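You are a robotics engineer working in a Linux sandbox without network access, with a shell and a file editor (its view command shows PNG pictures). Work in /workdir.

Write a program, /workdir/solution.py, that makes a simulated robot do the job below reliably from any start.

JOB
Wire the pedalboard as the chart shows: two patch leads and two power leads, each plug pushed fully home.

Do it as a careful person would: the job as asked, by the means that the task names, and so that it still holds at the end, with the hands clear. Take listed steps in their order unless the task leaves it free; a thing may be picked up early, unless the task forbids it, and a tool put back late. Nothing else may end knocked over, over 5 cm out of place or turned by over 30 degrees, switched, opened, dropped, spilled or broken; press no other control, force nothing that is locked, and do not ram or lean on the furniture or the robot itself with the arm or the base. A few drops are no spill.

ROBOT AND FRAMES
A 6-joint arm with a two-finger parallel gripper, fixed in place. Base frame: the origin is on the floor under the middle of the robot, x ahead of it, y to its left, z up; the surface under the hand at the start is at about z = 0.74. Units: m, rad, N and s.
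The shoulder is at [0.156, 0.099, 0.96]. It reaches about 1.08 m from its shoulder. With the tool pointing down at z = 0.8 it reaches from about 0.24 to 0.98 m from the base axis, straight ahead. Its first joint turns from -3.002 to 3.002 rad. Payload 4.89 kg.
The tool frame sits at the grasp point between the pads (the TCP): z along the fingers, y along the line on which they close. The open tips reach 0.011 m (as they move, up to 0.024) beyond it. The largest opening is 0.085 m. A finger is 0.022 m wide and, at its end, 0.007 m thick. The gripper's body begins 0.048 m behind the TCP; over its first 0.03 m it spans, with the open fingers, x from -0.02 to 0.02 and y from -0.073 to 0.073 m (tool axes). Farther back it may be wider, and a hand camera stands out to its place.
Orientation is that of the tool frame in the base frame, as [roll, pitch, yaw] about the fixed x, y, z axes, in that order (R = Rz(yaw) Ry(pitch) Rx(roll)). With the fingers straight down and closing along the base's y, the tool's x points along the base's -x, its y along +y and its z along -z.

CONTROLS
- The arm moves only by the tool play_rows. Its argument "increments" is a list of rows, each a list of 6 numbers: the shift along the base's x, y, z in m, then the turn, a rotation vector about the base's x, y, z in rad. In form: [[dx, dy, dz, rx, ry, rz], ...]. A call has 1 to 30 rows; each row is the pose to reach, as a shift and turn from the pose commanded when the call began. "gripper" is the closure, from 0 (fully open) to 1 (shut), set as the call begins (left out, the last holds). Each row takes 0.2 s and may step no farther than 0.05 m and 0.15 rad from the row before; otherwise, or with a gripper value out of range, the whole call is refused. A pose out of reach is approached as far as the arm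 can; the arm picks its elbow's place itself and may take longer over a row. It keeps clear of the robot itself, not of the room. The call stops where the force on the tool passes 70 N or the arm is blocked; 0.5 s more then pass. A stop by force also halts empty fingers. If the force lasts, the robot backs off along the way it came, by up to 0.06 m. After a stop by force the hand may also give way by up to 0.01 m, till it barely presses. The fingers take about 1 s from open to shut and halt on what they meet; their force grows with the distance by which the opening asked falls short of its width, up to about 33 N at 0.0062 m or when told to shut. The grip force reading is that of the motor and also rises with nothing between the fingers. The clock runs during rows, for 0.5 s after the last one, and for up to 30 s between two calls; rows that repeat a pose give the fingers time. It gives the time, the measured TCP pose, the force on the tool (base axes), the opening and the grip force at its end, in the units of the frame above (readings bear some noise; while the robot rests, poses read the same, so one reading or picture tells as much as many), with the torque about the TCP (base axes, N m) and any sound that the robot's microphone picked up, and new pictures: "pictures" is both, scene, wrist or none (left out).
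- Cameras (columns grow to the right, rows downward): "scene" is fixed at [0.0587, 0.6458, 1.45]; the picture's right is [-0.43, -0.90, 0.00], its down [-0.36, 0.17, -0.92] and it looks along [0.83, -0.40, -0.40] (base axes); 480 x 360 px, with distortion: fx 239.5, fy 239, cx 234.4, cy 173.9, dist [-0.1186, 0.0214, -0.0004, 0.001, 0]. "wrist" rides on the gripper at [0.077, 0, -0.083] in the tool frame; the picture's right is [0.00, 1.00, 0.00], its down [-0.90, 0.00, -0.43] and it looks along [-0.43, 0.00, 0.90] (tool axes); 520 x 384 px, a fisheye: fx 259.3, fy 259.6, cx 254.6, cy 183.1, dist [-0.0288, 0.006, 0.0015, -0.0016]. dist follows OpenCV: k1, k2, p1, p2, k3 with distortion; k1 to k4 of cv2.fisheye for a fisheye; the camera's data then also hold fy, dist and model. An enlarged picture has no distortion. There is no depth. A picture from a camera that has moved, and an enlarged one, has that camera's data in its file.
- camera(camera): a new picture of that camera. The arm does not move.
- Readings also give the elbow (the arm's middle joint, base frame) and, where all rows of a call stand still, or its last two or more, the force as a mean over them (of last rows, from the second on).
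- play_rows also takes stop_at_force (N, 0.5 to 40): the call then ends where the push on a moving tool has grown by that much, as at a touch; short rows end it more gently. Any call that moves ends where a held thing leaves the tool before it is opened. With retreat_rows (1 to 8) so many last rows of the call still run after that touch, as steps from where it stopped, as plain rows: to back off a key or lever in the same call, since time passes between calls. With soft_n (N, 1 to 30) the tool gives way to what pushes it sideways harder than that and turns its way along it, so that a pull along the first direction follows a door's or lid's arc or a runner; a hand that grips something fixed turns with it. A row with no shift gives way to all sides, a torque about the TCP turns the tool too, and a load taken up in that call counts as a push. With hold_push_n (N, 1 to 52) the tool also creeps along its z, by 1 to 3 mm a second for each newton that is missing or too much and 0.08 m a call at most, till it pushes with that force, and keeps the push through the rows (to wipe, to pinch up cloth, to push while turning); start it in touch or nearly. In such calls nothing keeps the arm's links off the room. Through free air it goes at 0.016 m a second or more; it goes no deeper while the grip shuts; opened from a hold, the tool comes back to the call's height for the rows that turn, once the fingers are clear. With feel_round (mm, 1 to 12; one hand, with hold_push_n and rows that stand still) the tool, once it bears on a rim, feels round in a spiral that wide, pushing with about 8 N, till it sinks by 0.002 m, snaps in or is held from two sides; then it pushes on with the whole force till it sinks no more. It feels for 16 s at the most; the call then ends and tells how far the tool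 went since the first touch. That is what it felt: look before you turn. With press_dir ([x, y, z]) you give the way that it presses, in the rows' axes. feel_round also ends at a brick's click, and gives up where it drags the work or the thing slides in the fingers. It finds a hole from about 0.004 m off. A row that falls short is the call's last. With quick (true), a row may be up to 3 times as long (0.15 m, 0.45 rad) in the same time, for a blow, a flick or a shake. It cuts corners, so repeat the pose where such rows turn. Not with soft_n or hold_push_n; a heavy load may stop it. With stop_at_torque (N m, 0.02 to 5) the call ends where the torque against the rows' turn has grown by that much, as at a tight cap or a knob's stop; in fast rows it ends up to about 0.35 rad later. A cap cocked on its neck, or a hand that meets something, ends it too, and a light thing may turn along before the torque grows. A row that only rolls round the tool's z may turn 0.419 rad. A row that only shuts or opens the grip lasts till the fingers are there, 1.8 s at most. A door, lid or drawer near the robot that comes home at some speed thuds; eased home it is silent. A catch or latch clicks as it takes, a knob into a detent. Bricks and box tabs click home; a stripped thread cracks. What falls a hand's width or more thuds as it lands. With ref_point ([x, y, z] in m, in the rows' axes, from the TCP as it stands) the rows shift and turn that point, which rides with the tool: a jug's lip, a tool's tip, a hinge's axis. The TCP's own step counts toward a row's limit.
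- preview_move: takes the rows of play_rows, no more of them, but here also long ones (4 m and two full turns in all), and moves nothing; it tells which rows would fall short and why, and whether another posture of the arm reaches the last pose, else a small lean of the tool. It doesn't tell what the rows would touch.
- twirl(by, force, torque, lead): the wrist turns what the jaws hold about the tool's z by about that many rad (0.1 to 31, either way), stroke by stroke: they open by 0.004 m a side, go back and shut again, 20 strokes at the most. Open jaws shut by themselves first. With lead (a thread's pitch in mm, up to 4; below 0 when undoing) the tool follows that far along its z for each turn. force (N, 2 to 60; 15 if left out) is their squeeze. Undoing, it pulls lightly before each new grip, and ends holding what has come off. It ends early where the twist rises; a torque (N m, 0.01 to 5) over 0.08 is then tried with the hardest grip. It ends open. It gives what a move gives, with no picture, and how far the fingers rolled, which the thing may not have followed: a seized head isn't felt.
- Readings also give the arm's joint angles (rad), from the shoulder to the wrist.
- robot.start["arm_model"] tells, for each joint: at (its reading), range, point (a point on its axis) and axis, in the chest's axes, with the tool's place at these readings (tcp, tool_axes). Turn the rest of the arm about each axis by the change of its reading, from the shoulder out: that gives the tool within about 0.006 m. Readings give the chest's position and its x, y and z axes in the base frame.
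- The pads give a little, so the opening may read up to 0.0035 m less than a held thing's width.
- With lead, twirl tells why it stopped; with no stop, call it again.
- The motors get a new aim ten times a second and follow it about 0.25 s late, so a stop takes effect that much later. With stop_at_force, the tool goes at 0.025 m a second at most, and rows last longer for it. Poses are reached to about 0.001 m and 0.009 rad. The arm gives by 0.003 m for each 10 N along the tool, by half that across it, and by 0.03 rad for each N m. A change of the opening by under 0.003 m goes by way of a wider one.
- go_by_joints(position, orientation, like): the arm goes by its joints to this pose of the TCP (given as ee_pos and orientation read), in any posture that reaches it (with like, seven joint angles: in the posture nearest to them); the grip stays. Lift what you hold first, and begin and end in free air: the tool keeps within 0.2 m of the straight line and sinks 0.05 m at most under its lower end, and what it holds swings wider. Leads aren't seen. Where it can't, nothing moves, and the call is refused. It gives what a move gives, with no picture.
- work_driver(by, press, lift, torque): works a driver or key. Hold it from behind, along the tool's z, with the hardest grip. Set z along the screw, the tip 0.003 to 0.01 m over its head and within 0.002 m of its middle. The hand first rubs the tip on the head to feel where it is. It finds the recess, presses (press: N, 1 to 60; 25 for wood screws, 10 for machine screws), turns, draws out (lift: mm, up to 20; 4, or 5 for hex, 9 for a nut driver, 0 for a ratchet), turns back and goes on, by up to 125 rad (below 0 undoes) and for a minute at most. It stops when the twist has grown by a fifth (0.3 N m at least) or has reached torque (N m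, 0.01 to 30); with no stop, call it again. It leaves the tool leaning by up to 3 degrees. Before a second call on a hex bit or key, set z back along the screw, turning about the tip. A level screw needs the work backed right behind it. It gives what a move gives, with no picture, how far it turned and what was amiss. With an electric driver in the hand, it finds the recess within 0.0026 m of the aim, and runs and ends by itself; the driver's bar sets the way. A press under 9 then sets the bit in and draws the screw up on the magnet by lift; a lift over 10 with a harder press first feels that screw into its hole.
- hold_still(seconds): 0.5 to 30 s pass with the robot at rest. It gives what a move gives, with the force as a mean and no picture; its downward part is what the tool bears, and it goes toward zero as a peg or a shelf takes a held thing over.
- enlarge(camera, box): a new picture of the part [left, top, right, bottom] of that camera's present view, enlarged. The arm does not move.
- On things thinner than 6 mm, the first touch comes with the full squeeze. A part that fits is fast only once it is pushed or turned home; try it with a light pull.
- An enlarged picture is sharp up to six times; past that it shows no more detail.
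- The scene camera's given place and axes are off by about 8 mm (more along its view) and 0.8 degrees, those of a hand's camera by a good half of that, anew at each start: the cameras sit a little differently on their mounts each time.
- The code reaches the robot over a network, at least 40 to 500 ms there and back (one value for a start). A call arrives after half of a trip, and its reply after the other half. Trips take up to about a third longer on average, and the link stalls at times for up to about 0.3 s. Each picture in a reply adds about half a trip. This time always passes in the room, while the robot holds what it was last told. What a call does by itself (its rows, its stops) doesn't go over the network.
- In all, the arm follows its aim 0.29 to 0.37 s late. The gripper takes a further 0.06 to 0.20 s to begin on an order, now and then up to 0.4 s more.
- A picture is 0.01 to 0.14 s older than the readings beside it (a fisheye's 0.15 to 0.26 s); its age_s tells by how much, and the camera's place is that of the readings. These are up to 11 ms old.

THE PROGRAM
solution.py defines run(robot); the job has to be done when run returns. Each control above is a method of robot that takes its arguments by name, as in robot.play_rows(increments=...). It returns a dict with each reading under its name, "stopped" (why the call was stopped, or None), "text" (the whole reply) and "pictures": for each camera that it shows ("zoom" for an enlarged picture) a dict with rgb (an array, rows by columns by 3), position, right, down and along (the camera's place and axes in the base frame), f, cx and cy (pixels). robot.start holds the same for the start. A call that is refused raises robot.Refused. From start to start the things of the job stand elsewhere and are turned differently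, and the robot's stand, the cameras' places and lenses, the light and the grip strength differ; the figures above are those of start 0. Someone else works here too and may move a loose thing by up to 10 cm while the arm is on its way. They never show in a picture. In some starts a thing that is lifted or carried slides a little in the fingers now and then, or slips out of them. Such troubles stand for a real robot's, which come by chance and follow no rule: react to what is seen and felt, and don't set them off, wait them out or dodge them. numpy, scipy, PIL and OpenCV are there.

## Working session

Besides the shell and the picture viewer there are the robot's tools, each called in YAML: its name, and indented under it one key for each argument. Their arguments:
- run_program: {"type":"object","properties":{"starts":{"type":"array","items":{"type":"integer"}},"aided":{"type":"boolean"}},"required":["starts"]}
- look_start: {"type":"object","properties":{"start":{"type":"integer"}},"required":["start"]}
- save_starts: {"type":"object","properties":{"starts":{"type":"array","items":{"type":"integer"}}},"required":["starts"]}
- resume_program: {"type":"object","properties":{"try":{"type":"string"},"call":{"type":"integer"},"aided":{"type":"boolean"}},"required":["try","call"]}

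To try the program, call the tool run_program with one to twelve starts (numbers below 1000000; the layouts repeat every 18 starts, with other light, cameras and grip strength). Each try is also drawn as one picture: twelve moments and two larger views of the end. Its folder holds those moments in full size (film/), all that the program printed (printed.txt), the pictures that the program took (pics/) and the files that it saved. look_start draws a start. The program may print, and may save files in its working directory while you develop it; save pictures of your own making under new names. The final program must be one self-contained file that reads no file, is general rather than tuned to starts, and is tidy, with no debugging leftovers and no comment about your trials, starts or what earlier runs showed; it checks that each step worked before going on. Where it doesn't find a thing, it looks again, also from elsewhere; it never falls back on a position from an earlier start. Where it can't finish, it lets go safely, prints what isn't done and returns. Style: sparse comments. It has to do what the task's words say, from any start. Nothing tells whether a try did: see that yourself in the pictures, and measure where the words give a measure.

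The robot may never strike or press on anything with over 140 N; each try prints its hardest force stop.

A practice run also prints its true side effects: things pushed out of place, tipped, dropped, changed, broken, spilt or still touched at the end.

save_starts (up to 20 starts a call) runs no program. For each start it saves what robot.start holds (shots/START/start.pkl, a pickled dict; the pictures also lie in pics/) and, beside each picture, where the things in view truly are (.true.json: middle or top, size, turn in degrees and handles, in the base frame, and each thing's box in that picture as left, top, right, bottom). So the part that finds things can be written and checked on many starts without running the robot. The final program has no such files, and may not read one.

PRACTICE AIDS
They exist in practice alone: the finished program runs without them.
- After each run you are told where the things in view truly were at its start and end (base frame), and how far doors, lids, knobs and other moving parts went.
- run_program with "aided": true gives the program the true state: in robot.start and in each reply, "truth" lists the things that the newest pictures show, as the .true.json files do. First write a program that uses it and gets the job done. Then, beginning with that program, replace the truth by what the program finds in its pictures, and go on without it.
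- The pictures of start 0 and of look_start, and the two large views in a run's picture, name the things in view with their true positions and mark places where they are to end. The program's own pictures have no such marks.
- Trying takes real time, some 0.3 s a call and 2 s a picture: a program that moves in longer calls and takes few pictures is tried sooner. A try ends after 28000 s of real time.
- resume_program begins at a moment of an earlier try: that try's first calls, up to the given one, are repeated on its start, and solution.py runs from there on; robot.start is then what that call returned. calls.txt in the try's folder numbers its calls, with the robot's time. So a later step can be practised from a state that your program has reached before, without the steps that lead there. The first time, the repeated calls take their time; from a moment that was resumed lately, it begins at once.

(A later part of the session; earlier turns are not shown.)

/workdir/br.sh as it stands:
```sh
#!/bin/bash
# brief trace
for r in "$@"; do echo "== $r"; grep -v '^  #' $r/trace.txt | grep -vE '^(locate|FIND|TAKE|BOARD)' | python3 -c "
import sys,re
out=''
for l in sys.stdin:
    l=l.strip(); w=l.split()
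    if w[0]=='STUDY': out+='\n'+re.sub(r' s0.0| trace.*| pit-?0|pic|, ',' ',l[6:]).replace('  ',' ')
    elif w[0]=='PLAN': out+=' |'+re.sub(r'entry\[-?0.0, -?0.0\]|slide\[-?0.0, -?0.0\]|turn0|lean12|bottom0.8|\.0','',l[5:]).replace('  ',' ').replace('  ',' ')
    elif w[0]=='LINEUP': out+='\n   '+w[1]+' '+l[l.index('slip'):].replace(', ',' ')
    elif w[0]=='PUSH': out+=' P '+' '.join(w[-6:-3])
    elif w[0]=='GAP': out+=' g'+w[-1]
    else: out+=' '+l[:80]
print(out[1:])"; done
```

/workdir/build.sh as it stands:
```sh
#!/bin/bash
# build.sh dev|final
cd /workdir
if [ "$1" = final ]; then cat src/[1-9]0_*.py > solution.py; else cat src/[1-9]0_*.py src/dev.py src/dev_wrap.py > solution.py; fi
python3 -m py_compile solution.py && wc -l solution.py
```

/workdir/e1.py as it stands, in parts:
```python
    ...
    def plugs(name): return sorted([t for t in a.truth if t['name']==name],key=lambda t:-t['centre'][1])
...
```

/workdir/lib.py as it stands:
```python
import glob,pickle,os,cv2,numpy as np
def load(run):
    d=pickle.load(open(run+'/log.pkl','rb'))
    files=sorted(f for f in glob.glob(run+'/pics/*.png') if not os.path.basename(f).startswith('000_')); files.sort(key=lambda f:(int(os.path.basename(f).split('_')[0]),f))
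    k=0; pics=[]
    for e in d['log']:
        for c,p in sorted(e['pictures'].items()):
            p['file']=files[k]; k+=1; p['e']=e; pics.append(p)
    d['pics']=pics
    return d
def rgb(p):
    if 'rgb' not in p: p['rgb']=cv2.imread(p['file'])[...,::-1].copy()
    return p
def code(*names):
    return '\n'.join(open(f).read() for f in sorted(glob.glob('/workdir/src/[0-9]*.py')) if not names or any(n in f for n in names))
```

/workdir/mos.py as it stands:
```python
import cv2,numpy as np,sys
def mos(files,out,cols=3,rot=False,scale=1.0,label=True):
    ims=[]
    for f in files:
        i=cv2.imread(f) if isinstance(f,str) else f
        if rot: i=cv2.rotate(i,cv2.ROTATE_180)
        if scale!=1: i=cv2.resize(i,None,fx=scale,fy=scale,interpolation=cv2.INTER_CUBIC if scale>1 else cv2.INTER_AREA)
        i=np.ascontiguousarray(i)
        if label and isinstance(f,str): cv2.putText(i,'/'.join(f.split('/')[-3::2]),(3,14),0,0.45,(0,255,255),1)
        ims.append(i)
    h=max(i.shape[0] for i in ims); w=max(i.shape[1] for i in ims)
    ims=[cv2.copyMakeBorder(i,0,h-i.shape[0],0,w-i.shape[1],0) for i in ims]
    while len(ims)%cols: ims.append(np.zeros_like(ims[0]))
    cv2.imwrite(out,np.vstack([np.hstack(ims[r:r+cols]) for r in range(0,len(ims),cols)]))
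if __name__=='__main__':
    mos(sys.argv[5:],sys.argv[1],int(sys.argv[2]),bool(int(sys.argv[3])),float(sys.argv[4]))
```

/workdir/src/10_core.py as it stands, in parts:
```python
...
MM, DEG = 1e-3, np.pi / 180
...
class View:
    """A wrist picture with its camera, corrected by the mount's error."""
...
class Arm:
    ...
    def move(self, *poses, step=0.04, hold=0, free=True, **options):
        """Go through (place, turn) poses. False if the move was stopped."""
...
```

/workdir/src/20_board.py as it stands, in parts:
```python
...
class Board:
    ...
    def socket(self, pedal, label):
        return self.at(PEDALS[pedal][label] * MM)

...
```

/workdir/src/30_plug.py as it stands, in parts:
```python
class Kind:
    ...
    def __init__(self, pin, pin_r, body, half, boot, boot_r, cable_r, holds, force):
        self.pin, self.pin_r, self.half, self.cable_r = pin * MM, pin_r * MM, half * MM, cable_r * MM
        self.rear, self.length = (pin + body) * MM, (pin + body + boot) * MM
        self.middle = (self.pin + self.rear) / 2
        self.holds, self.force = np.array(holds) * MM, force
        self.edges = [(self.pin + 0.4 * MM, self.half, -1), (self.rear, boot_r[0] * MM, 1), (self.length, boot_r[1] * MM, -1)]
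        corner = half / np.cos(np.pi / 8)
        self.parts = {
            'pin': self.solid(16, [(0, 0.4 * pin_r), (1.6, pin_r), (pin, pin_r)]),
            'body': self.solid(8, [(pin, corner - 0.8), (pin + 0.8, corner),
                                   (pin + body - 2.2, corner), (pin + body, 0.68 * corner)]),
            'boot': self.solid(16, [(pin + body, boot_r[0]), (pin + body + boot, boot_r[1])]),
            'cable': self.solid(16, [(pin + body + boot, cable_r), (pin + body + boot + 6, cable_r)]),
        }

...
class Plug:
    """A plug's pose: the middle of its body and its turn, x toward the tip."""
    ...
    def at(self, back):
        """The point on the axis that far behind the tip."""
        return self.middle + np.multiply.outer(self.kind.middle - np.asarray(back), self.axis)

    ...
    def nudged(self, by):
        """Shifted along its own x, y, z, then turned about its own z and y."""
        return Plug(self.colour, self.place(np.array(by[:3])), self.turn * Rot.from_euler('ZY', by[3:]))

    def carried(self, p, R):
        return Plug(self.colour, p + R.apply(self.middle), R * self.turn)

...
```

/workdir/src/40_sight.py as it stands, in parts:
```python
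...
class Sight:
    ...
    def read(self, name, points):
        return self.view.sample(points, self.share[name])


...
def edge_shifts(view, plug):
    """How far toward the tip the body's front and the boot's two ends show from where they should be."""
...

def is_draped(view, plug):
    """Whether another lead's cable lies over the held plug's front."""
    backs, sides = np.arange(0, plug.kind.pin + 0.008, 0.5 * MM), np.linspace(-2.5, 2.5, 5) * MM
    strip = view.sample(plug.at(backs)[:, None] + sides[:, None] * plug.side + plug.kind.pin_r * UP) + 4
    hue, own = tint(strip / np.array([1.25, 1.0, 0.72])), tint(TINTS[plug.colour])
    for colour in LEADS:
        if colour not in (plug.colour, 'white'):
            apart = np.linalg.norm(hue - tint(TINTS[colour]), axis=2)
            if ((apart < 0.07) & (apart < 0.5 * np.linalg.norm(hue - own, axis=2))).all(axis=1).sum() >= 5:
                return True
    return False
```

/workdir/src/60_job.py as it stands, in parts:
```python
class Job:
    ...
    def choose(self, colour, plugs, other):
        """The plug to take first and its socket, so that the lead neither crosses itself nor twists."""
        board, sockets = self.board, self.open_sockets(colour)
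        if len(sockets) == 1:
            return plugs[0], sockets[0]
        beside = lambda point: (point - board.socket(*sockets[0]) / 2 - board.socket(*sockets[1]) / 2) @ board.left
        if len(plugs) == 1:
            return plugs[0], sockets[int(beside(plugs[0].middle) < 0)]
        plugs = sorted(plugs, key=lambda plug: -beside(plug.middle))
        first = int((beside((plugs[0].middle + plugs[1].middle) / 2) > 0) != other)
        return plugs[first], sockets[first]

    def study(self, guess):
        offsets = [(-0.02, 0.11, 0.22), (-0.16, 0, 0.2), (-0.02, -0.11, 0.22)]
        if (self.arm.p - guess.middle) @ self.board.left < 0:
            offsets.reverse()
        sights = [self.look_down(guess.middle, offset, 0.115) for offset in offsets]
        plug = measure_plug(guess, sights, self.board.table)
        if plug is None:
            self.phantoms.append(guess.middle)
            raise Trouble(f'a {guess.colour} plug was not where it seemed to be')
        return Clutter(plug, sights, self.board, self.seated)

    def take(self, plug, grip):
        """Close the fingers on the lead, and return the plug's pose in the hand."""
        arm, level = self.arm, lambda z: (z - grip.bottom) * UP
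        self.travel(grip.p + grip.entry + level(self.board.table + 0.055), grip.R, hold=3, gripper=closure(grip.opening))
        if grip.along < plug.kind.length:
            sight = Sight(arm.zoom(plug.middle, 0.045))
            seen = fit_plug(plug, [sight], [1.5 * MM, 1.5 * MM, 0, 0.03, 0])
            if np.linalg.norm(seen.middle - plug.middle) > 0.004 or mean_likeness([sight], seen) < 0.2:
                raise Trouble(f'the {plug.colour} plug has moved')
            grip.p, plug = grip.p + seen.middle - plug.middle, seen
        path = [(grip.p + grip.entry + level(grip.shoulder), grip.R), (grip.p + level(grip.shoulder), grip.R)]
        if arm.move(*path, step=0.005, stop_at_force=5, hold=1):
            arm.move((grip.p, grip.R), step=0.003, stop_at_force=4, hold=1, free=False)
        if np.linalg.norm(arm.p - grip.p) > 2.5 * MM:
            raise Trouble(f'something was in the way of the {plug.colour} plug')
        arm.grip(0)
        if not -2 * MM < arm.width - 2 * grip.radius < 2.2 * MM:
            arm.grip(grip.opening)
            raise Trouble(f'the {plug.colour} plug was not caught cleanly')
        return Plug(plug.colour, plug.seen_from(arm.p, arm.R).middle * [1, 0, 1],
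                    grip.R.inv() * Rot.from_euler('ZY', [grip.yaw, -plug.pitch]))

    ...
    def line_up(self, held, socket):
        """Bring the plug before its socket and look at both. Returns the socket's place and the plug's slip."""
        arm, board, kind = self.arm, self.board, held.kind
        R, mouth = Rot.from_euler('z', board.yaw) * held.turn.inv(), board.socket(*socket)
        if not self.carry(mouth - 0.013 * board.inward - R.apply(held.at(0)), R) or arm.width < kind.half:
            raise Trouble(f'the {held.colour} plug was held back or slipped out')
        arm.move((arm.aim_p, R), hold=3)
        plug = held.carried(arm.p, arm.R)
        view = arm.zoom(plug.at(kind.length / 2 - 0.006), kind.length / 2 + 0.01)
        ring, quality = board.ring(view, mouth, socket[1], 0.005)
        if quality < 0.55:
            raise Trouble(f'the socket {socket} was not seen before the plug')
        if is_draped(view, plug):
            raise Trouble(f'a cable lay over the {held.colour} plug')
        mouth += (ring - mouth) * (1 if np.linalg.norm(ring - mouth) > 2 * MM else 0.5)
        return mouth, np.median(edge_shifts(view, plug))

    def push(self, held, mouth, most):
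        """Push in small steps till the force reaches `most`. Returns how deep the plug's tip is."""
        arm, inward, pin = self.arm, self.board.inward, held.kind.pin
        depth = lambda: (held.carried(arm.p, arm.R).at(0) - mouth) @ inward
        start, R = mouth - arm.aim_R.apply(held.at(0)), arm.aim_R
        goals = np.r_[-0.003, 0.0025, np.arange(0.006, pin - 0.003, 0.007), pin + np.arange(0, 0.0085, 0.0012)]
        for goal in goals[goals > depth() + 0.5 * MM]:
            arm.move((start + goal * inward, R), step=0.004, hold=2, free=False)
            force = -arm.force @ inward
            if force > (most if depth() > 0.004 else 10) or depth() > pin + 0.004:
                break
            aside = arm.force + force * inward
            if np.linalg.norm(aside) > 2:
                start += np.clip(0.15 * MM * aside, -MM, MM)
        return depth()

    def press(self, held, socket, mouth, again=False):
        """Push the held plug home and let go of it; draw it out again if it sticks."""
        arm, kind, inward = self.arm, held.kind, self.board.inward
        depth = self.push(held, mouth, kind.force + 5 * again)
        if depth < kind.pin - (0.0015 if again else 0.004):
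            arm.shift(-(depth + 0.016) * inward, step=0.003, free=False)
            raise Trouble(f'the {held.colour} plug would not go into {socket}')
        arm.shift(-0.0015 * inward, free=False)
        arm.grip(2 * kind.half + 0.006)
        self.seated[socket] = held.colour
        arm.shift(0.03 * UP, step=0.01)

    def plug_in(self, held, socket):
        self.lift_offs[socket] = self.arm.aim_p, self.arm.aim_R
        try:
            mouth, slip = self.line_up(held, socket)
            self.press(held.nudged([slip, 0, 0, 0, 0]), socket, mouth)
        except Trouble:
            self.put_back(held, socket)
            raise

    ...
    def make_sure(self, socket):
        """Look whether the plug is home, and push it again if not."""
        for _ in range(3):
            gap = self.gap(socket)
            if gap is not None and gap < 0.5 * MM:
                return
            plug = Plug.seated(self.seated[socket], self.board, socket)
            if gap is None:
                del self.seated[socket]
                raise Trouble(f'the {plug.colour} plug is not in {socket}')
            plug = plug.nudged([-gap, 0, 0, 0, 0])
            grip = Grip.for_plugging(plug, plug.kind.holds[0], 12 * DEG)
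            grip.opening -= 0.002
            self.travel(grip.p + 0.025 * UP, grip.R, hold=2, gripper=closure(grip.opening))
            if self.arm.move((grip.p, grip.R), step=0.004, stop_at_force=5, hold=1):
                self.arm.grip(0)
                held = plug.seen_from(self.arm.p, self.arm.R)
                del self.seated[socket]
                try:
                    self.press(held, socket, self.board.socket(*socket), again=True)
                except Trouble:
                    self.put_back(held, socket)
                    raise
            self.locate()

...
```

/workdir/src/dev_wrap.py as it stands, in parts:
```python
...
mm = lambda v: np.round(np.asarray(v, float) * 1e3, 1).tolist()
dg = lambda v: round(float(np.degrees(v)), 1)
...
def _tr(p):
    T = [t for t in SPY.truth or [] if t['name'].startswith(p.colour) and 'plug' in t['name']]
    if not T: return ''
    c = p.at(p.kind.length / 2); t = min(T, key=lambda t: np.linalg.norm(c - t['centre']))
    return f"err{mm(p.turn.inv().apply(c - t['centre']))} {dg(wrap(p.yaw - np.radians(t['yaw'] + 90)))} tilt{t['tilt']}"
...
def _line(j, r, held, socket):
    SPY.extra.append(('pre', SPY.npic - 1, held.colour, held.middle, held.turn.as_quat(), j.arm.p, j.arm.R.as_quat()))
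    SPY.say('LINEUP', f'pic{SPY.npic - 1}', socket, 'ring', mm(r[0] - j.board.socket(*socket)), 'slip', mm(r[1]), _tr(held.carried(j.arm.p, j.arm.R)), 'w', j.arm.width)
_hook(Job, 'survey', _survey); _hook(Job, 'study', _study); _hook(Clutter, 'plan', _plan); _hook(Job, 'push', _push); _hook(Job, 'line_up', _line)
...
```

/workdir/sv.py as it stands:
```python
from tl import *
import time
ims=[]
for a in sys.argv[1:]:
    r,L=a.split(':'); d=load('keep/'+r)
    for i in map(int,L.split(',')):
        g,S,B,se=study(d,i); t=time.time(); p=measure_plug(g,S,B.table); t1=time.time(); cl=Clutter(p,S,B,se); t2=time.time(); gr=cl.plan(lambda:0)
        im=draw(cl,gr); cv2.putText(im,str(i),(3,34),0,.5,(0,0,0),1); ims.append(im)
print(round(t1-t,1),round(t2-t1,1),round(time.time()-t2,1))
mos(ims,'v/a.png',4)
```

View /workdir/v/a.png

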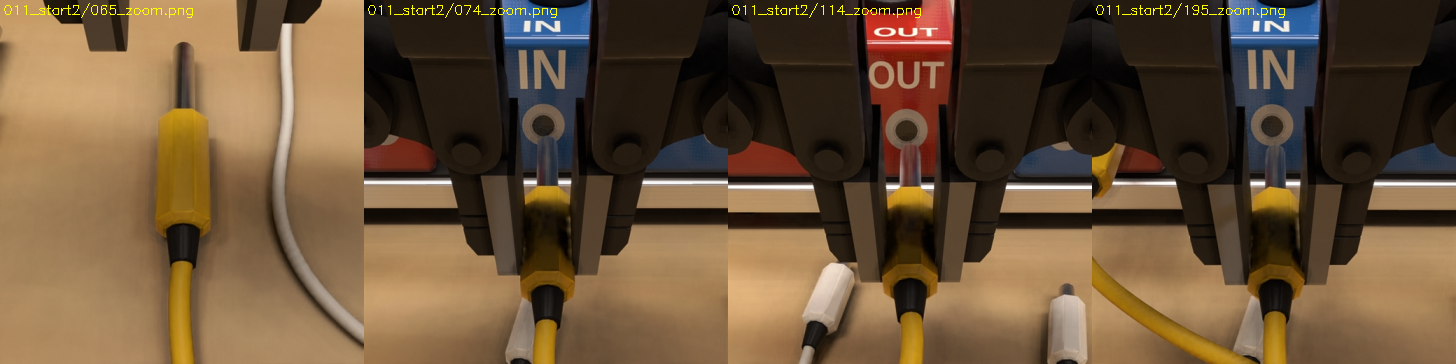

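```bash
cd /workdir; cat > w4.py <<'E'
from tl import *
import sys
for r in sys.argv[1:]:
    d=load(r); mount=[e for e in d['extra'] if e[0]=='mount'][0][1]
    for e in d['extra']:
        if e[0]!='pre': continue
        _,i,c,m,q,p,R=e; plug=Plug(c,m,Rot.from_quat(q)).carried(p,Rot.from_quat(R)); v=View(rgb(d['pics'][i]),mount)
        T=[t for t in d['pics'][i]['e']['truth'] if t['name'].startswith(c) and 'plug' in t['name']]
        cc=plug.at(plug.kind.length/2); t=min(T,key=lambda t:np.linalg.norm(cc-t['centre']))
        s=edge_shifts(v,plug)*1e3
        print(r[-7:],i,c[0],s.round(1),'diff',round(s[0]-s[1:].mean(),1),'true',np.round(plug.turn.inv().apply(t['centre']-cc)*1e3,1),t['tilt']-90,round(np.degrees(plug.pitch),1))
E
python3 w4.py keep/011_* keep/010_start13
```

```text
_start0 18 y [1.4 0.9 0.3] diff 0.8 true [ 0.8 -0.2 -0.4] 0 -0.1
_start0 28 y [ 0.4 -0.2 -0.6] diff 0.8 true [-1.   0.5 -0.5] 0 -0.1
_start0 37 o [ 0.4  0.  -0.4] diff 0.6 true [ 0.2  0.2 -0.5] 0 -0.1
_start0 46 o [ 0.8 -0.3 -0.6] diff 1.3 true [-1.2  0.   0.4] 0 0.0
_start0 60 w [ 0.6 -0.3 -0.7] diff 1.1 true [-0.7 -0.4  0.2] 1 0.1
_start0 69 w [-0.2 -1.1 -1.6] diff 1.2 true [-1.2 -0.6  0.1] 0 0.2
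_start0 78 p [1.1 0.5 0.3] diff 0.7 true [ 0.7  0.2 -0.9] 0 0.0
_start0 87 p [1.5 0.9 0.4] diff 0.8 true [ 0.7 -0.3 -0.6] 0 0.1
start16 12 y [0.7 0.4 0.2] diff 0.4 true [0.3 0.2 0.1] -1 -0.0
start16 22 y [ 0.5 -0.3 -0.7] diff 1.0 true [-0.7 -0.1  0.5] 0 0.0
start16 34 o [1.3 0.5 0.2] diff 1.0 true [ 0.2 -0.2  0.2] 0 -0.1
start16 43 o [ 0.8 -0.2 -0.4] diff 1.1 true [-0.   0.1  0.6] 0 -0.1
start16 52 w [0.9 0.  0. ] diff 0.9 true [ 0.7 -0.   0.6] 0 -0.1
start16 64 w [ 0.8 -0.3 -0.7] diff 1.3 true [-0.1 -0.2  0.5] 0 -0.2
start16 73 p [ 0.4 -0.4 -0.5] diff 0.8 true [ 0.3 -0.2  0.1] 0 0.1
start16 82 p [ 0.3 -0.5 -0.7] diff 0.9 true [ 0.1 -0.4 -0.4] 0 0.1
_start2 19 y [ 1.3 -1.1 -1.8] diff 2.8 true [ 0.6 -0.2 -0.5] 4 0.2
_start2 28 y [ 0.7  0.5 -0.2] diff 0.5 true [-0.2 -0.2  0.1] 0 -0.0
_start2 50 y [1.1 0.5 0.2] diff 0.7 true [-0.7 -0.3 -0.3] 0 -0.0
_start2 59 o [1.2 0.6 0. ] diff 0.9 true [0.6 0.2 0.1] 0 -0.1
_start2 68 o [1.2 0.8 0.4] diff 0.6 true [ 0.4 -0.7  0.9] 0 -0.0
_start2 98 w [ 0.1 -0.5 -0.8] diff 0.8 true [-0.  -0.7 -0.5] 0 0.1
_start5 13 y [2.  1.6 1.1] diff 0.7 true [ 1.2 -0.4  0. ] 0 0.1
_start5 23 y [ 0.8  0.2 -0.1] diff 0.8 true [-0.4  0.1 -0.5] 0 -0.1
_start5 32 o [0.8 0.4 0. ] diff 0.6 true [-0.3 -0.2  0.3] 0 -0.1
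_start5 41 o [1.3 0.8 0.6] diff 0.6 true [ 0.1  0.4 -0.3] 0 -0.0
_start5 50 w [1.2 0.6 0.2] diff 0.8 true [ 0.2  0.  -0.1] 0 0.2
_start5 59 w [ 0.2 -0.5 -1.4] diff 1.2 true [-1.1 -0.2 -0.2] 0 -0.0
_start5 68 p [1.  0.5 0.2] diff 0.6 true [-0.5 -0.6 -0.4] 0 0.1
_start5 77 p [ 0.5 -0.7 -1.2] diff 1.4 true [-0.2  0.3 -0.3] 2 -0.0
start13 42 y [ 1.   0.4 -0.1] diff 0.8 true [-0.8  0.3  0.1] 0 -0.1
start13 62 y [1.  0.5 0.2] diff 0.6 true [-0.3  0.  -0.5] 0 -0.1
start13 71 o [0.  0.1 0.1] diff -0.1 true [ 0.  -0.3 -1.1] 0 0.0
start13 89 o [ 0.2  0.  -0.2] diff 0.3 true [-0.6  0.5 -0.2] 0 -0.0
start13 117 w [-1.  -0.2 -0.1] diff -0.9 true [ 2.  -0.1 -2.6] -1 -0.1
start13 132 w [ 0.8  0.2 -0.2] diff 0.8 true [ 0.5  0.4 -0.3] 0 0.0
start13 141 p [1.2 0.7 0.4] diff 0.7 true [ 0.6 -0.3 -1.1] 0 -0.0
start13 150 p [0.6 0.1 0.1] diff 0.5 true [-0.3  0.2 -0.3] 0 0.0
```

```bash
cd /workdir; python3 - <<'E'
s=open('src/30_plug.py').read()
s=s.replace("self.edges = [(self.pin + 0.4 * MM, self.half, -1), (self.rear, boot_r[0] * MM, 1), (self.length, boot_r[1] * MM, -1)]",
"self.edges = np.array([(self.pin - 0.4 * MM, self.half, -1), (self.rear, boot_r[0] * MM, 1),\n                               (self.length, boot_r[1] * MM, -1)])")
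open('src/30_plug.py','w').write(s)
s=open('src/40_sight.py').read()
s=s.replace('''def is_draped(''','''def slippage(view, plug):
    """How the held plug has slid along itself and tipped in the fingers, as for `nudged`."""
    shifts, (backs, radii, _) = edge_shifts(view, plug), plug.kind.edges.T
    rays = plug.turn.inv().apply(plug.at(backs) - view.place)
    pitch, slide = np.polyfit((backs - plug.kind.middle) * rays[:, 0] / rays[:, 2] - radii, shifts, 1)
    if 2.5 * DEG < abs(pitch) < 9 * DEG and abs(shifts[1] - shifts[2]) < 1.8 * MM:
        return [slide, 0, 0, 0, -pitch]
    return [np.median(shifts), 0, 0, 0, 0]


def is_draped(''')
open('src/40_sight.py','w').write(s)
s=open('src/60_job.py').read()
s=s.replace("return mouth, np.median(edge_shifts(view, plug))","return mouth, held.nudged(slippage(view, plug))")
s=s.replace("Returns the socket's place and the plug's slip.","Returns the socket's place and the plug's hold.")
s=s.replace('''            mouth, slip = self.line_up(held, socket)
            self.press(held.nudged([slip, 0, 0, 0, 0]), socket, mouth)''','''            mouth, held = self.line_up(held, socket)
            self.press(held, socket, mouth)''')
s=s.replace('''        start, R = mouth - arm.aim_R.apply(held.at(0)), arm.aim_R
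''','''        R = Rot.from_euler('z', self.board.yaw) * held.turn.inv()
        start = mouth - R.apply(held.at(0))
''')
s=s.replace('''        """Push the held plug home and let go of it; draw it out again if it sticks."""''','''        """Push the held plug in and let go of it, which also frees one that binds; draw it out if it sticks."""''')
s=s.replace("if depth < kind.pin - (0.0015 if again else 0.004):","if depth < (kind.pin - 0.0015 if again else 0.55 * kind.pin):")
a=s.index("        plugs = sorted(plugs, key=lambda plug: -beside"); b=s.index("    def study")
s=s[:a]+'''        plugs = sorted(plugs, key=lambda plug: -beside(plug.middle))
        offset = beside((plugs[0].middle + plugs[1].middle) / 2)
        first = int((offset > 0) != (other and abs(offset) < beside(board.socket(*sockets[0]))))
        return plugs[first], sockets[first]

'''+s[b:]
s=s.replace("if arm.move(*path, step=0.005, stop_at_force=5, hold=1):","if arm.move(*path, step=0.005, stop_at_force=7, hold=1):")
s=s.replace("gap < 0.5 * MM","gap < 0.6 * MM")
open('src/60_job.py','w').write(s)
s=open('src/dev_wrap.py').read()
s=s.replace("'slip', mm(r[1]), _tr(held.carried(j.arm.p, j.arm.R))","'slip', mm((r[1].middle - held.middle) @ held.axis), dg((held.turn.inv() * r[1].turn).as_rotvec()[1] * -1), _tr(held.carried(j.arm.p, j.arm.R))")
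open('src/dev_wrap.py','w').write(s)
s=open('src/dev.py').read()
s=s.replace("> 800","> 1100")
open('src/dev.py','w').write(s)
s=open('w4.py').read()
s=s.replace("s.round(1),'diff',round(s[0]-s[1:].mean(),1),","s.round(1),np.round(np.array(slippage(v,plug))[[0,4]]*[1e3,-57.3],1),")
open('w4.py','w').write(s)
E
./build.sh dev; python3 w4.py keep/011_start2 keep/011_start5 | cut -c1-90
```

```text
1236 solution.py
_start2 19 y [ 0.5 -1.1 -1.8] [-0.3  2.9] true [ 0.6 -0.2 -0.5] 4 0.2
_start2 28 y [-0.1  0.5 -0.2] [-0.1 -0. ] true [-0.2 -0.2  0.1] 0 -0.0
_start2 50 y [0.3 0.5 0.2] [ 0.3 -0. ] true [-0.7 -0.3 -0.3] 0 -0.0
_start2 59 o [0.4 0.6 0. ] [ 0.4 -0. ] true [0.6 0.2 0.1] 0 -0.1
_start2 68 o [0.4 0.8 0.4] [ 0.4 -0. ] true [ 0.4 -0.7  0.9] 0 -0.0
_start2 98 w [-0.7 -0.5 -0.8] [-0.7 -0. ] true [-0.  -0.7 -0.5] 0 0.1
_start5 13 y [1.2 1.6 1.1] [ 1.2 -0. ] true [ 1.2 -0.4  0. ] 0 0.1
_start5 23 y [ 0.   0.2 -0.1] [ 0. -0.] true [-0.4  0.1 -0.5] 0 -0.1
_start5 32 o [0.1 0.4 0. ] [ 0.1 -0. ] true [-0.3 -0.2  0.3] 0 -0.1
_start5 41 o [0.5 0.8 0.6] [ 0.6 -0. ] true [ 0.1  0.4 -0.3] 0 -0.0
_start5 50 w [0.4 0.6 0.2] [ 0.4 -0. ] true [ 0.2  0.  -0.1] 0 0.2
_start5 59 w [-0.6 -0.5 -1.4] [-0.6 -0. ] true [-1.1 -0.2 -0.2] 0 -0.0
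_start5 68 p [0.2 0.5 0.2] [ 0.2 -0. ] true [-0.5 -0.6 -0.4] 0 0.1
_start5 77 p [-0.3 -0.7 -1.2] [-0.7 -0. ] true [-0.2  0.3 -0.3] 2 -0.0
```

run_program:
  starts: [1,3,4,6,8,9]
  aided: true

```text
start 1: the program ran to its end; ended at 634 s after 311 calls; force stops 0; side effects: none; picture: runs/012_start1/film.png
truly, at the start (base frame, m): yellow patch lead middle [0.699, 0.218, 0.744]; yellow patch plug middle [0.809, 0.241, 0.747], turned -99.0 degrees; yellow patch plug middle [0.797, 0.162, 0.747], turned -99.0 degrees; white power lead middle [0.728, 0.025, 0.743]; white power plug middle [0.816, 0.086, 0.746], turned -77.0 degrees; orange patch lead middle [0.696, -0.101, 0.744]; orange patch plug middle [0.799, -0.056, 0.747], turned -87.0 degrees; orange patch plug middle [0.803, -0.136, 0.747], turned -87.0 degrees; purple power lead middle [0.692, -0.25, 0.743]; purple power plug middle [0.777, -0.185, 0.746], turned -75.0 degrees; purple power plug middle [0.798, -0.262, 0.746], turned -75.0 degrees
truly, at the end (base frame, m): yellow patch lead middle [0.795, 0.058, 0.77]; yellow patch plug middle [0.898, 0.091, 0.781], turned -90.0 degrees; yellow patch plug middle [0.899, 0.035, 0.781], turned -89.0 degrees; white power lead middle [0.797, -0.035, 0.768]; white power plug middle [0.893, 0.004, 0.781], turned -90.0 degrees; white power plug middle [0.893, -0.091, 0.781], turned -90.0 degrees; orange patch lead middle [0.802, -0.111, 0.767]; orange patch plug middle [0.899, -0.027, 0.781], turned -89.0 degrees; orange patch plug middle [0.9, -0.194, 0.781], turned -90.0 degrees; purple power lead middle [0.797, -0.177, 0.765]; purple power plug middle [0.893, -0.131, 0.781], turned -90.0 degrees; purple power plug middle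 [0.894, -0.226, 0.781], turned -89.0 degrees
All eight plugs are home.
y y o o w wes ps p

start 3: the program ran to its end; ended at 646 s after 357 calls; force stops 0; side effects: none; picture: runs/012_start3/film.png
truly, at the start (base frame, m): yellow patch lead middle [0.638, 0.118, 0.745]; yellow patch plug middle [0.715, 0.199, 0.747], turned -63.0 degrees; yellow patch plug middle [0.751, 0.129, 0.747], turned -65.0 degrees; white power lead middle [0.646, 0.045, 0.743]; white power plug middle [0.752, 0.06, 0.746], turned -99.0 degrees; orange patch lead middle [0.627, -0.055, 0.744]; orange patch plug middle [0.737, -0.095, 0.747], turned -127.0 degrees; orange patch plug middle [0.686, -0.141, 0.747], turned -122.0 degrees; purple power lead middle [0.621, -0.271, 0.743]; purple power plug middle [0.724, -0.241, 0.746], turned -96.0 degrees; purple power plug middle [0.715, -0.321, 0.746], turned -96.0 degrees
truly, at the end (base frame, m): yellow patch lead middle [0.703, 0.03, 0.77]; yellow patch plug middle [0.806, 0.066, 0.781], turned -89.0 degrees; yellow patch plug middle [0.807, 0.01, 0.781], turned -88.0 degrees; white power lead middle [0.707, -0.063, 0.767]; white power plug middle [0.801, -0.021, 0.781], turned -89.0 degrees; white power plug middle [0.804, -0.116, 0.781], turned -89.0 degrees; orange patch lead middle [0.713, -0.138, 0.766]; orange patch plug middle [0.809, -0.052, 0.781], turned -88.0 degrees; orange patch plug middle [0.813, -0.22, 0.781], turned -89.0 degrees; purple power lead middle [0.71, -0.204, 0.765]; purple power plug middle [0.805, -0.156, 0.781], turned -89.0 degrees; purple power plug middle [0.807, -0.251, 0.781], turned -89.0 degrees; pedalboard middle [0.885, -0.075, 0.781], turned -89.0 degrees
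Trying again: the white plug was not caught cleanly
All eight plugs are home.
y y o o we wT wT wTe w p p

start 4: the program ran to its end; ended at 524 s after 325 calls; force stops 0; side effects: none; picture: runs/012_start4/film.png
truly, at the start (base frame, m): yellow patch lead middle [0.715, 0.301, 0.744]; yellow patch plug middle [0.821, 0.337, 0.747], turned -92.0 degrees; yellow patch plug middle [0.818, 0.257, 0.747], turned -92.0 degrees; white power lead middle [0.701, 0.167, 0.743]; white power plug middle [0.801, 0.204, 0.746], turned -92.0 degrees; white power plug middle [0.798, 0.124, 0.746], turned -92.0 degrees; orange patch lead middle [0.728, 0.018, 0.744]; orange patch plug middle [0.825, 0.075, 0.747], turned -80.0 degrees; orange patch plug middle [0.839, -0.003, 0.747], turned -80.0 degrees; purple power lead middle [0.747, -0.116, 0.743]
truly, at the end (base frame, m): yellow patch lead middle [0.798, 0.174, 0.77]; yellow patch plug middle [0.902, 0.206, 0.781], turned -91.0 degrees; yellow patch plug middle [0.902, 0.15, 0.781], turned -90.0 degrees; white power lead middle [0.799, 0.083, 0.768]; white power plug middle [0.895, 0.12, 0.781], turned -91.0 degrees; white power plug middle [0.894, 0.024, 0.781], turned -91.0 degrees; orange patch lead middle [0.803, 0.005, 0.768]; orange patch plug middle [0.901, 0.088, 0.781], turned -90.0 degrees; orange patch plug middle [0.9, -0.079, 0.781], turned -91.0 degrees; purple power lead middle [0.798, -0.062, 0.761]; purple power plug middle [0.894, -0.016, 0.781], turned -90.0 degrees; purple power plug middle [0.893, -0.111, 0.781], turned -90.0 degrees
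All eight plugs are home.
y y o o we ws pe pT p

start 6: the program ran to its end; ended at 713 s after 396 calls; force stops 0; side effects: none; picture: runs/012_start6/film.png
truly, at the start (base frame, m): yellow patch lead middle [0.618, 0.262, 0.744]; yellow patch plug middle [0.73, 0.257, 0.747], turned -113.0 degrees; yellow patch plug middle [0.699, 0.184, 0.747], turned -113.0 degrees; white power lead middle [0.66, 0.023, 0.743]; white power plug middle [0.759, 0.063, 0.746], turned -90.0 degrees; white power plug middle [0.759, -0.017, 0.746], turned -90.0 degrees; orange patch lead middle [0.607, -0.019, 0.745]; orange patch plug middle [0.711, 0.022, 0.747], turned -89.0 degrees; orange patch plug middle [0.712, -0.058, 0.747], turned -89.0 degrees; purple power lead middle [0.577, -0.185, 0.743]; purple power plug middle [0.669, -0.131, 0.746], turned -82.0 degrees; purple power plug middle [0.68, -0.21, 0.746], turned -82.0 degrees; pedalboard middle [0.888, -0.062, 0.781], turned -93.0 degrees
truly, at the end (base frame, m): yellow patch lead middle [0.715, 0.057, 0.77]; yellow patch plug middle [0.82, 0.085, 0.781], turned -93.0 degrees; yellow patch plug middle [0.817, 0.029, 0.781], turned -93.0 degrees; white power lead middle [0.712, -0.034, 0.767]; white power plug middle [0.809, -0.002, 0.781], turned -93.0 degrees; white power plug middle [0.804, -0.097, 0.781], turned -93.0 degrees; orange patch lead middle [0.712, -0.115, 0.767]; orange patch plug middle [0.814, -0.033, 0.781], turned -92.0 degrees; orange patch plug middle [0.805, -0.201, 0.781], turned -93.0 degrees; purple power lead middle [0.705, -0.18, 0.761]; purple power plug middle [0.802, -0.137, 0.781], turned -93.0 degrees; purple power plug middle [0.798, -0.231, 0.781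], turned -93.0 degrees; pedalboard middle [0.888, -0.062, 0.781], turned -93.0 degrees
Trying again: the white plug was not caught cleanly
All eight plugs are home.
y y o oTe os we wTe wT wT w p pT p

start 8: the program ran to its end; ended at 566 s after 323 calls; force stops 0; side effects: none; picture: runs/012_start8/film.png
truly, at the start (base frame, m): yellow patch lead middle [0.572, 0.284, 0.745]; yellow patch plug middle [0.66, 0.353, 0.747], turned -73.0 degrees; yellow patch plug middle [0.684, 0.277, 0.747], turned -73.0 degrees; white power lead middle [0.631, 0.221, 0.743]; white power plug middle [0.737, 0.227, 0.746], turned -110.0 degrees; white power plug middle [0.712, 0.151, 0.746], turned -109.0 degrees; orange patch lead middle [0.604, 0.076, 0.744]; orange patch plug middle [0.716, 0.082, 0.747], turned -108.0 degrees; orange patch plug middle [0.692, 0.005, 0.747], turned -108.0 degrees; purple power lead middle [0.647, -0.086, 0.743]; purple power plug middle [0.744, -0.042, 0.746], turned -88.0 degrees; purple power plug middle [0.747, -0.122, 0.746], turned -88.0 degrees
truly, at the end (base frame, m): yellow patch lead middle [0.688, 0.199, 0.769]; yellow patch plug middle [0.79, 0.236, 0.781], turned -88.0 degrees; yellow patch plug middle [0.792, 0.18, 0.781], turned -88.0 degrees; white power lead middle [0.693, 0.108, 0.767]; white power plug middle [0.787, 0.149, 0.781], turned -88.0 degrees; white power plug middle [0.791, 0.054, 0.781], turned -88.0 degrees; orange patch lead middle [0.702, 0.03, 0.765]; orange patch plug middle [0.795, 0.118, 0.781], turned -88.0 degrees; orange patch plug middle [0.8, -0.05, 0.781], turned -88.0 degrees; purple power lead middle [0.698, -0.036, 0.761]; purple power plug middle [0.792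, 0.014, 0.781], turned -88.0 degrees; purple power plug middle [0.795, -0.081, 0.781], turned -88.0 degrees; pedalboard middle [0.871, 0.096, 0.781], turned -88.0 degrees
All eight plugs are home.
y y o o we wT we pe p

start 9: the program ran to its end; ended at 588 s after 329 calls; force stops 0; side effects: none; picture: runs/012_start9/film.png
truly, at the start (base frame, m): yellow patch lead middle [0.692, 0.215, 0.745]; yellow patch plug middle [0.8, 0.246, 0.747], turned -94.0 degrees; yellow patch plug middle [0.794, 0.167, 0.747], turned -95.0 degrees; white power lead middle [0.739, 0.173, 0.743]; white power plug middle [0.839, 0.21, 0.746], turned -92.0 degrees; white power plug middle [0.836, 0.13, 0.746], turned -92.0 degrees; orange patch lead middle [0.719, 0.048, 0.744]; orange patch plug middle [0.83, 0.035, 0.747], turned -117.0 degrees; orange patch plug middle [0.794, -0.036, 0.747], turned -117.0 degrees; purple power lead middle [0.709, -0.11, 0.743]; purple power plug middle [0.816, -0.109, 0.746], turned -112.0 degrees; purple power plug middle [0.786, -0.184, 0.746], turned -112.0 degrees
truly, at the end (base frame, m): yellow patch lead middle [0.798, 0.214, 0.766]; yellow patch plug middle [0.896, 0.258, 0.781], turned -87.0 degrees; yellow patch plug middle [0.899, 0.202, 0.781], turned -87.0 degrees; white power lead middle [0.802, 0.122, 0.761]; white power plug middle [0.894, 0.171, 0.781], turned -87.0 degrees; white power plug middle [0.899, 0.076, 0.781], turned -87.0 degrees; orange patch lead middle [0.81, 0.053, 0.766]; orange patch plug middle [0.902, 0.14, 0.781], turned -87.0 degrees; orange patch plug middle [0.91, -0.027, 0.781], turned -88.0 degrees; purple power lead middle [0.807, -0.014, 0.764]; purple power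 plug middle [0.901, 0.036, 0.781], turned -87.0 degrees; purple power plug middle [0.906, -0.058, 0.781], turned -87.0 degrees
Trying again: something was in the way of the yellow plug
All eight plugs are home.
y ys ys o o we we p p
```

```bash
cd /workdir; cp -r runs/012_* keep/; cp -r src src_012; ./build.sh final; cp solution.py fallback_012.py; ./build.sh dev; ./br.sh keep/012_* | grep -E "==|TOW|entry|slide|TROUBLE|!!|tilt(8[0-8]|9[2-9])|slip -?[2-9]| g[1-9]| g0.[3-9]" | sed 's/ like / /' | cut -c1-230
```

```text
1152 solution.py
1236 solution.py
== keep/012_start1
 55 white(l136 d88 z5.6 yaw42 ) err[-2.1 -0.3 -0.5] 0.1 tilt90 1.3  |FINAL along24 entry[-8, -4] slide[-9, 4] cost1.4
 64 purple(l-133 d130 z5.6 yaw15 ) err[-2.2 -0.5 -0.5] 0.7 tilt90 1.55  |FINAL along28 slide[-10, 0] cost0.7
== keep/012_start3
 46 white(l65 d82 z5.6 yaw-17 ) err[-0.1 0.8 -0.2] 0.1 tilt90 1.3  |FINAL along24 entry[8, -4] cost1.1
 55 white(l135 d58 z5.6 yaw34 ) err[0.5 1.1 -0.2] -0.0 tilt90 1.35  |TOW along66 lean0 bottom0.4 slide[-14, 14] turn-34 cost12 !! TROUBLE take the white plug was not caught cleanly #210
 61 white(l135 d58 z5.6 yaw33 ) err[0.6 1.1 -0.2] -0.2 tilt90 1.33  |TOW along65 lean0 bottom1 slide[-7, 7] turn-33 cost11.9
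 65 white(l123 d65 z5.6 yaw33 ) err[0.4 0.9 -0.2] 0.6 tilt90 1.31  |TOW along65 lean0 bottom1 entry[0, 4] slide[-9, 4] turn-17 cost14.8
== keep/012_start4
 46 white(l60 d109 z5.6 yaw-1 ) err[-0.7 0.3 -0.4] 0.2 tilt90 1.15  |FINAL along24 entry[0, -8] cost1
 55 white(l137 d104 z5.6 yaw47 ) err[-0.0 1.0 -0.4] -0.0 tilt90 1.4  |FINAL along28 slide[-9, -4] cost1
 64 purple(l-112 d77 z5.6 yaw18 ) err[-1.7 0.1 -0.4] 1.0 tilt90 1.26  |FINAL along24 entry[0, 4] cost0.5
 73 purple(l-188 d50 z5.6 yaw-8 ) err[-1.1 -0.5 -0.4] -0.1 tilt90 1.42  |TOW along65 lean0 bottom0.4 slide[0, -10] cost11.1
== keep/012_start6
 37 orange(l52 d121 z6.7 yaw52 ) err[-0.9 -0.1 -0.3] 0.7 tilt90 1.38  |TOW along36 lean0 bottom5.4 entry[-8, -8] slide[-28, -28] turn-52 cost12.6
 42 orange(l0 d111 z6.7 yaw45 ) err[-1.1 -0.0 -0.3] 0.3 tilt90 1.46  |FINAL along48 slide[-4, -9] cost0.4
 51 white(l39 d61 z5.6 yaw4 ) err[-0.7 -0.1 -0.4] -0.4 tilt90 0.98  |FINAL along28 entry[-0, 8] cost1.4
 60 white(l117 d65 z5.6 yaw29 ) err[-0.7 -0.4 -0.4] -0.2 tilt90 1.42  |TOW along67 lean0 bottom0.4 entry[0, 4] slide[7, 19] turn-29 cost13.1
 64 white(l125 d67 z5.6 yaw32 ) err[-0.4 0.3 -0.4] 0.1 tilt90 1.33  |TOW along67 lean0 bottom0.6 slide[-9, 4] turn-16 cost11.8 !! TROUBLE take the white plug was not caught cleanly #240
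 70 white(l125 d66 z5.6 yaw33 ) err[-0.4 0.3 -0.4] 0.3 tilt90 1.32  |TOW along70 lean0 bottom0.4 slide[-9, 3] turn-17 cost12.3
 98 purple(l-80 d146 z5.6 yaw14 ) err[-0.6 -0.8 -0.4] -0.7 tilt90 1.16  |TOW along64 lean0 bottom0.4 slide[25, -17] cost11.8
== keep/012_start8
 46 white(l62 d88 z5.6 yaw-21 ) err[-0.7 -0.1 -0.3] 0.4 tilt90 1.32  |FINAL along24 entry[0, -8] cost1
 55 white(l131 d58 z5.6 yaw32 ) err[-0.7 0.1 -0.3] 0.0 tilt90 1.31  |TOW along67 lean0 bottom1 slide[-8, 18] turn-32 cost12.3
 59 white(l127 d71 z5.6 yaw35 ) err[-0.3 -0.4 -0.3] -0.1 tilt90 1.37  |FINAL along24 entry[-16, -0] cost2.7
 68 purple(l-133 d62 z5.6 yaw0 ) err[-0.5 -0.0 -0.3] 0.4 tilt90 1.26  |FINAL along24 entry[0, 20] cost2.4
   pic72 slip -0.5 -0.0 err[0.5 0.4 -0.4] -0.1 tilt92 w 0.0115 P 9.6:6.1 9.8:8.7 9.9:14.6 g0.2
== keep/012_start9
 17 yellow(l40 d85 z6.7 yaw-28 ) err[-0.7 -0.1 -0.3] -0.1 tilt90 1.39  |FINAL along56 slide[7, 7] cost2.7 !! TROUBLE take something was in the way of the yellow plug #67
 24 yellow(l40 d85 z6.7 yaw-28 ) err[-0.7 0.1 -0.3] -0.1 tilt90 1.38  |FINAL along56 slide[7, 7] cost3.5
 54 white(l17 d72 z5.6 yaw-5 ) err[-0.2 -1.0 -0.3] 0.4 tilt90 1.23  |FINAL along24 entry[8, -20] cost2.7
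   pic58 slip 0.6 4.5 err[1.3 -0.6 -1.1] -0.2 tilt94 w 0.0115 P 11.3:5.9 11.5:8.2 11.6:13.2 g-0.3
 64 white(l97 d63 z5.6 yaw23 ) err[-1.1 -0.4 -0.3] 0.5 tilt90 1.43  |FINAL along28 entry[-0, 16] cost2.3
```

```bash
cd /workdir; python3 sv.py 012_start3:55,65,69 012_start6:37,60,70,74,98 012_start8:55 012_start4:73 012_start9:17,54; grep -B3 "TROUBLE" keep/012_*/trace.txt | cut -c1-200
```

```text
3.8 1.9 0.1
keep/012_start3/trace.txt-  #208 play5 ['take', 'g'] {'stop_at_force': 4} t380.7 p[0.7186, 0.0305, 0.7644] F[0.4, 0.4, 0.6] w0.0125 stopped in row 5: the force on the tool changed by as much as was as
keep/012_start3/trace.txt-  #209 play3 ['grip', 'take'] {'gripper': 1.0} t382.7 p[0.7186, 0.0304, 0.7644] F[0.02, -0.2, 0.17] w0.0019  
keep/012_start3/trace.txt-  #210 play3 ['grip', 'take'] {'gripper': 0.8588235294117648} t384.5 p[0.7186, 0.0304, 0.7644] F[0.0, -0.02, 0.09] w0.0117  
keep/012_start3/trace.txt:!! TROUBLE take the white plug was not caught cleanly #210
--
keep/012_start6/trace.txt-  #238 play5 ['take', 'g'] {'stop_at_force': 4} t445.6 p[0.7194, 0.0463, 0.7641] F[-0.2, 0.7, -0.2] w0.0124 stopped in row 5: the force on the tool changed by as much as was 
keep/012_start6/trace.txt-  #239 play3 ['grip', 'take'] {'gripper': 1.0} t447.3 p[0.7194, 0.0463, 0.7641] F[0.02, -0.04, -0.16] w0.0018  
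keep/012_start6/trace.txt-  #240 play3 ['grip', 'take'] {'gripper': 0.8588235294117648} t448.9 p[0.7194, 0.0463, 0.7641] F[-0.15, 0.02, -0.15] w0.0123  
keep/012_start6/trace.txt:!! TROUBLE take the white plug was not caught cleanly #240
--
keep/012_start9/trace.txt-  #65 enlarge pic20 ['take', 'g']
keep/012_start9/trace.txt-  #66 play10 ['take', 'g'] {'stop_at_force': 7} t119.0 p[0.8102, 0.1554, 0.7812] F[-0.05, 0.06, 0.08] w0.0211  
keep/012_start9/trace.txt-  #67 play6 ['take', 'g'] {'stop_at_force': 4} t121.1 p[0.8081, 0.1553, 0.7662] F[0.3, 0.4, 0.0] w0.0211  
keep/012_start9/trace.txt:!! TROUBLE take something was in the way of the yellow plug #67
```

View /workdir/v/a.png

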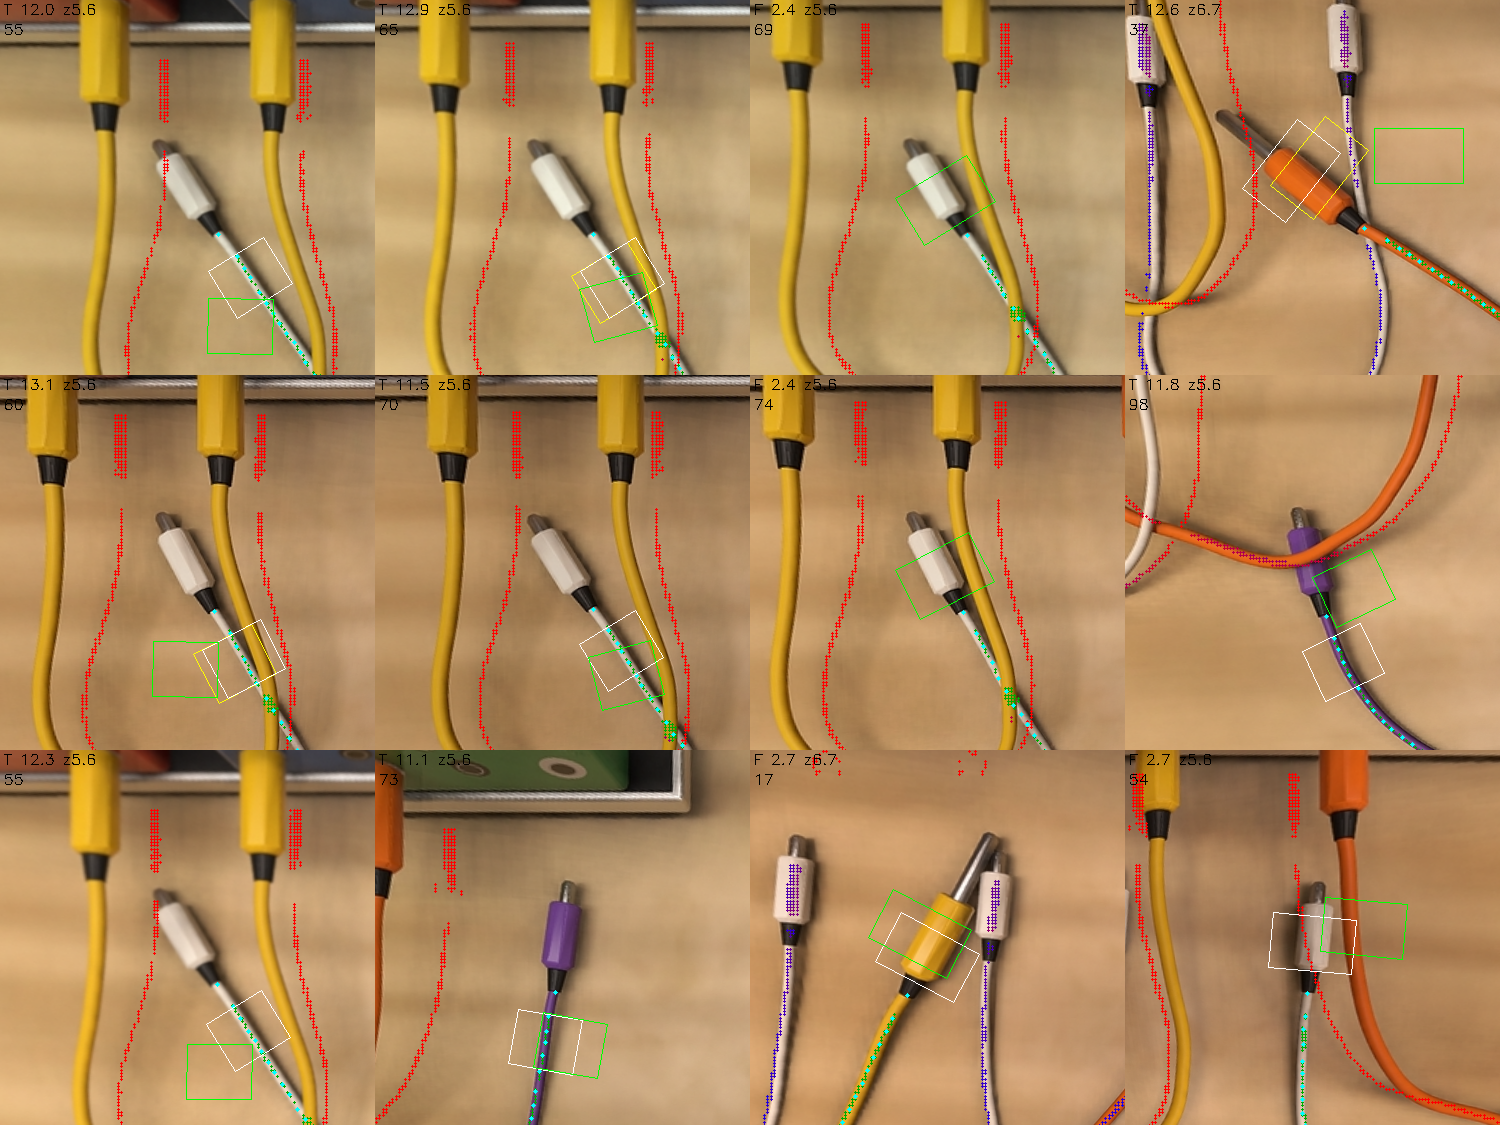

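```bash
cd /workdir; cat > w5.py <<'E'
import pickle,sys,numpy as np
for r in sys.argv[1:]:
    L=pickle.load(open(r+'/log.pkl','rb'))['log']; last={}; touched=-1; out=[]
    for e in L:
        if e['tag'] in('take','slide','carry','push','press','put_down','put_back') and 'ee_pos' in e: touched=e['n']
        if not e.get('truth') or not e['pictures']: continue
        by={}
        for t in e['truth']:
            if 'plug' not in t['name']: by.setdefault(t['name'],[]).append(np.array(t.get('centre',t.get('top'))))
        for k,v in by.items():
            if len(v)>1: continue
            if k in last:
                d=np.linalg.norm(v[0]-last[k][0])
                if (d>0.004 and (touched<last[k][1] or 'lead' not in k)): out.append(f"{k} {d*1e3:.0f}mm #{last[k][1]}-{e['n']}")
            last[k]=(v[0],e['n'])
    print(r,out[:8])
E
python3 w5.py keep/01*
```

```text
keep/010_start13 []
keep/010_start7 []
keep/011_start0 []
keep/011_start16 []
keep/011_start2 []
keep/011_start5 []
keep/012_start1 []
keep/012_start3 []
keep/012_start4 []
keep/012_start6 []
keep/012_start8 []
keep/012_start9 []
```

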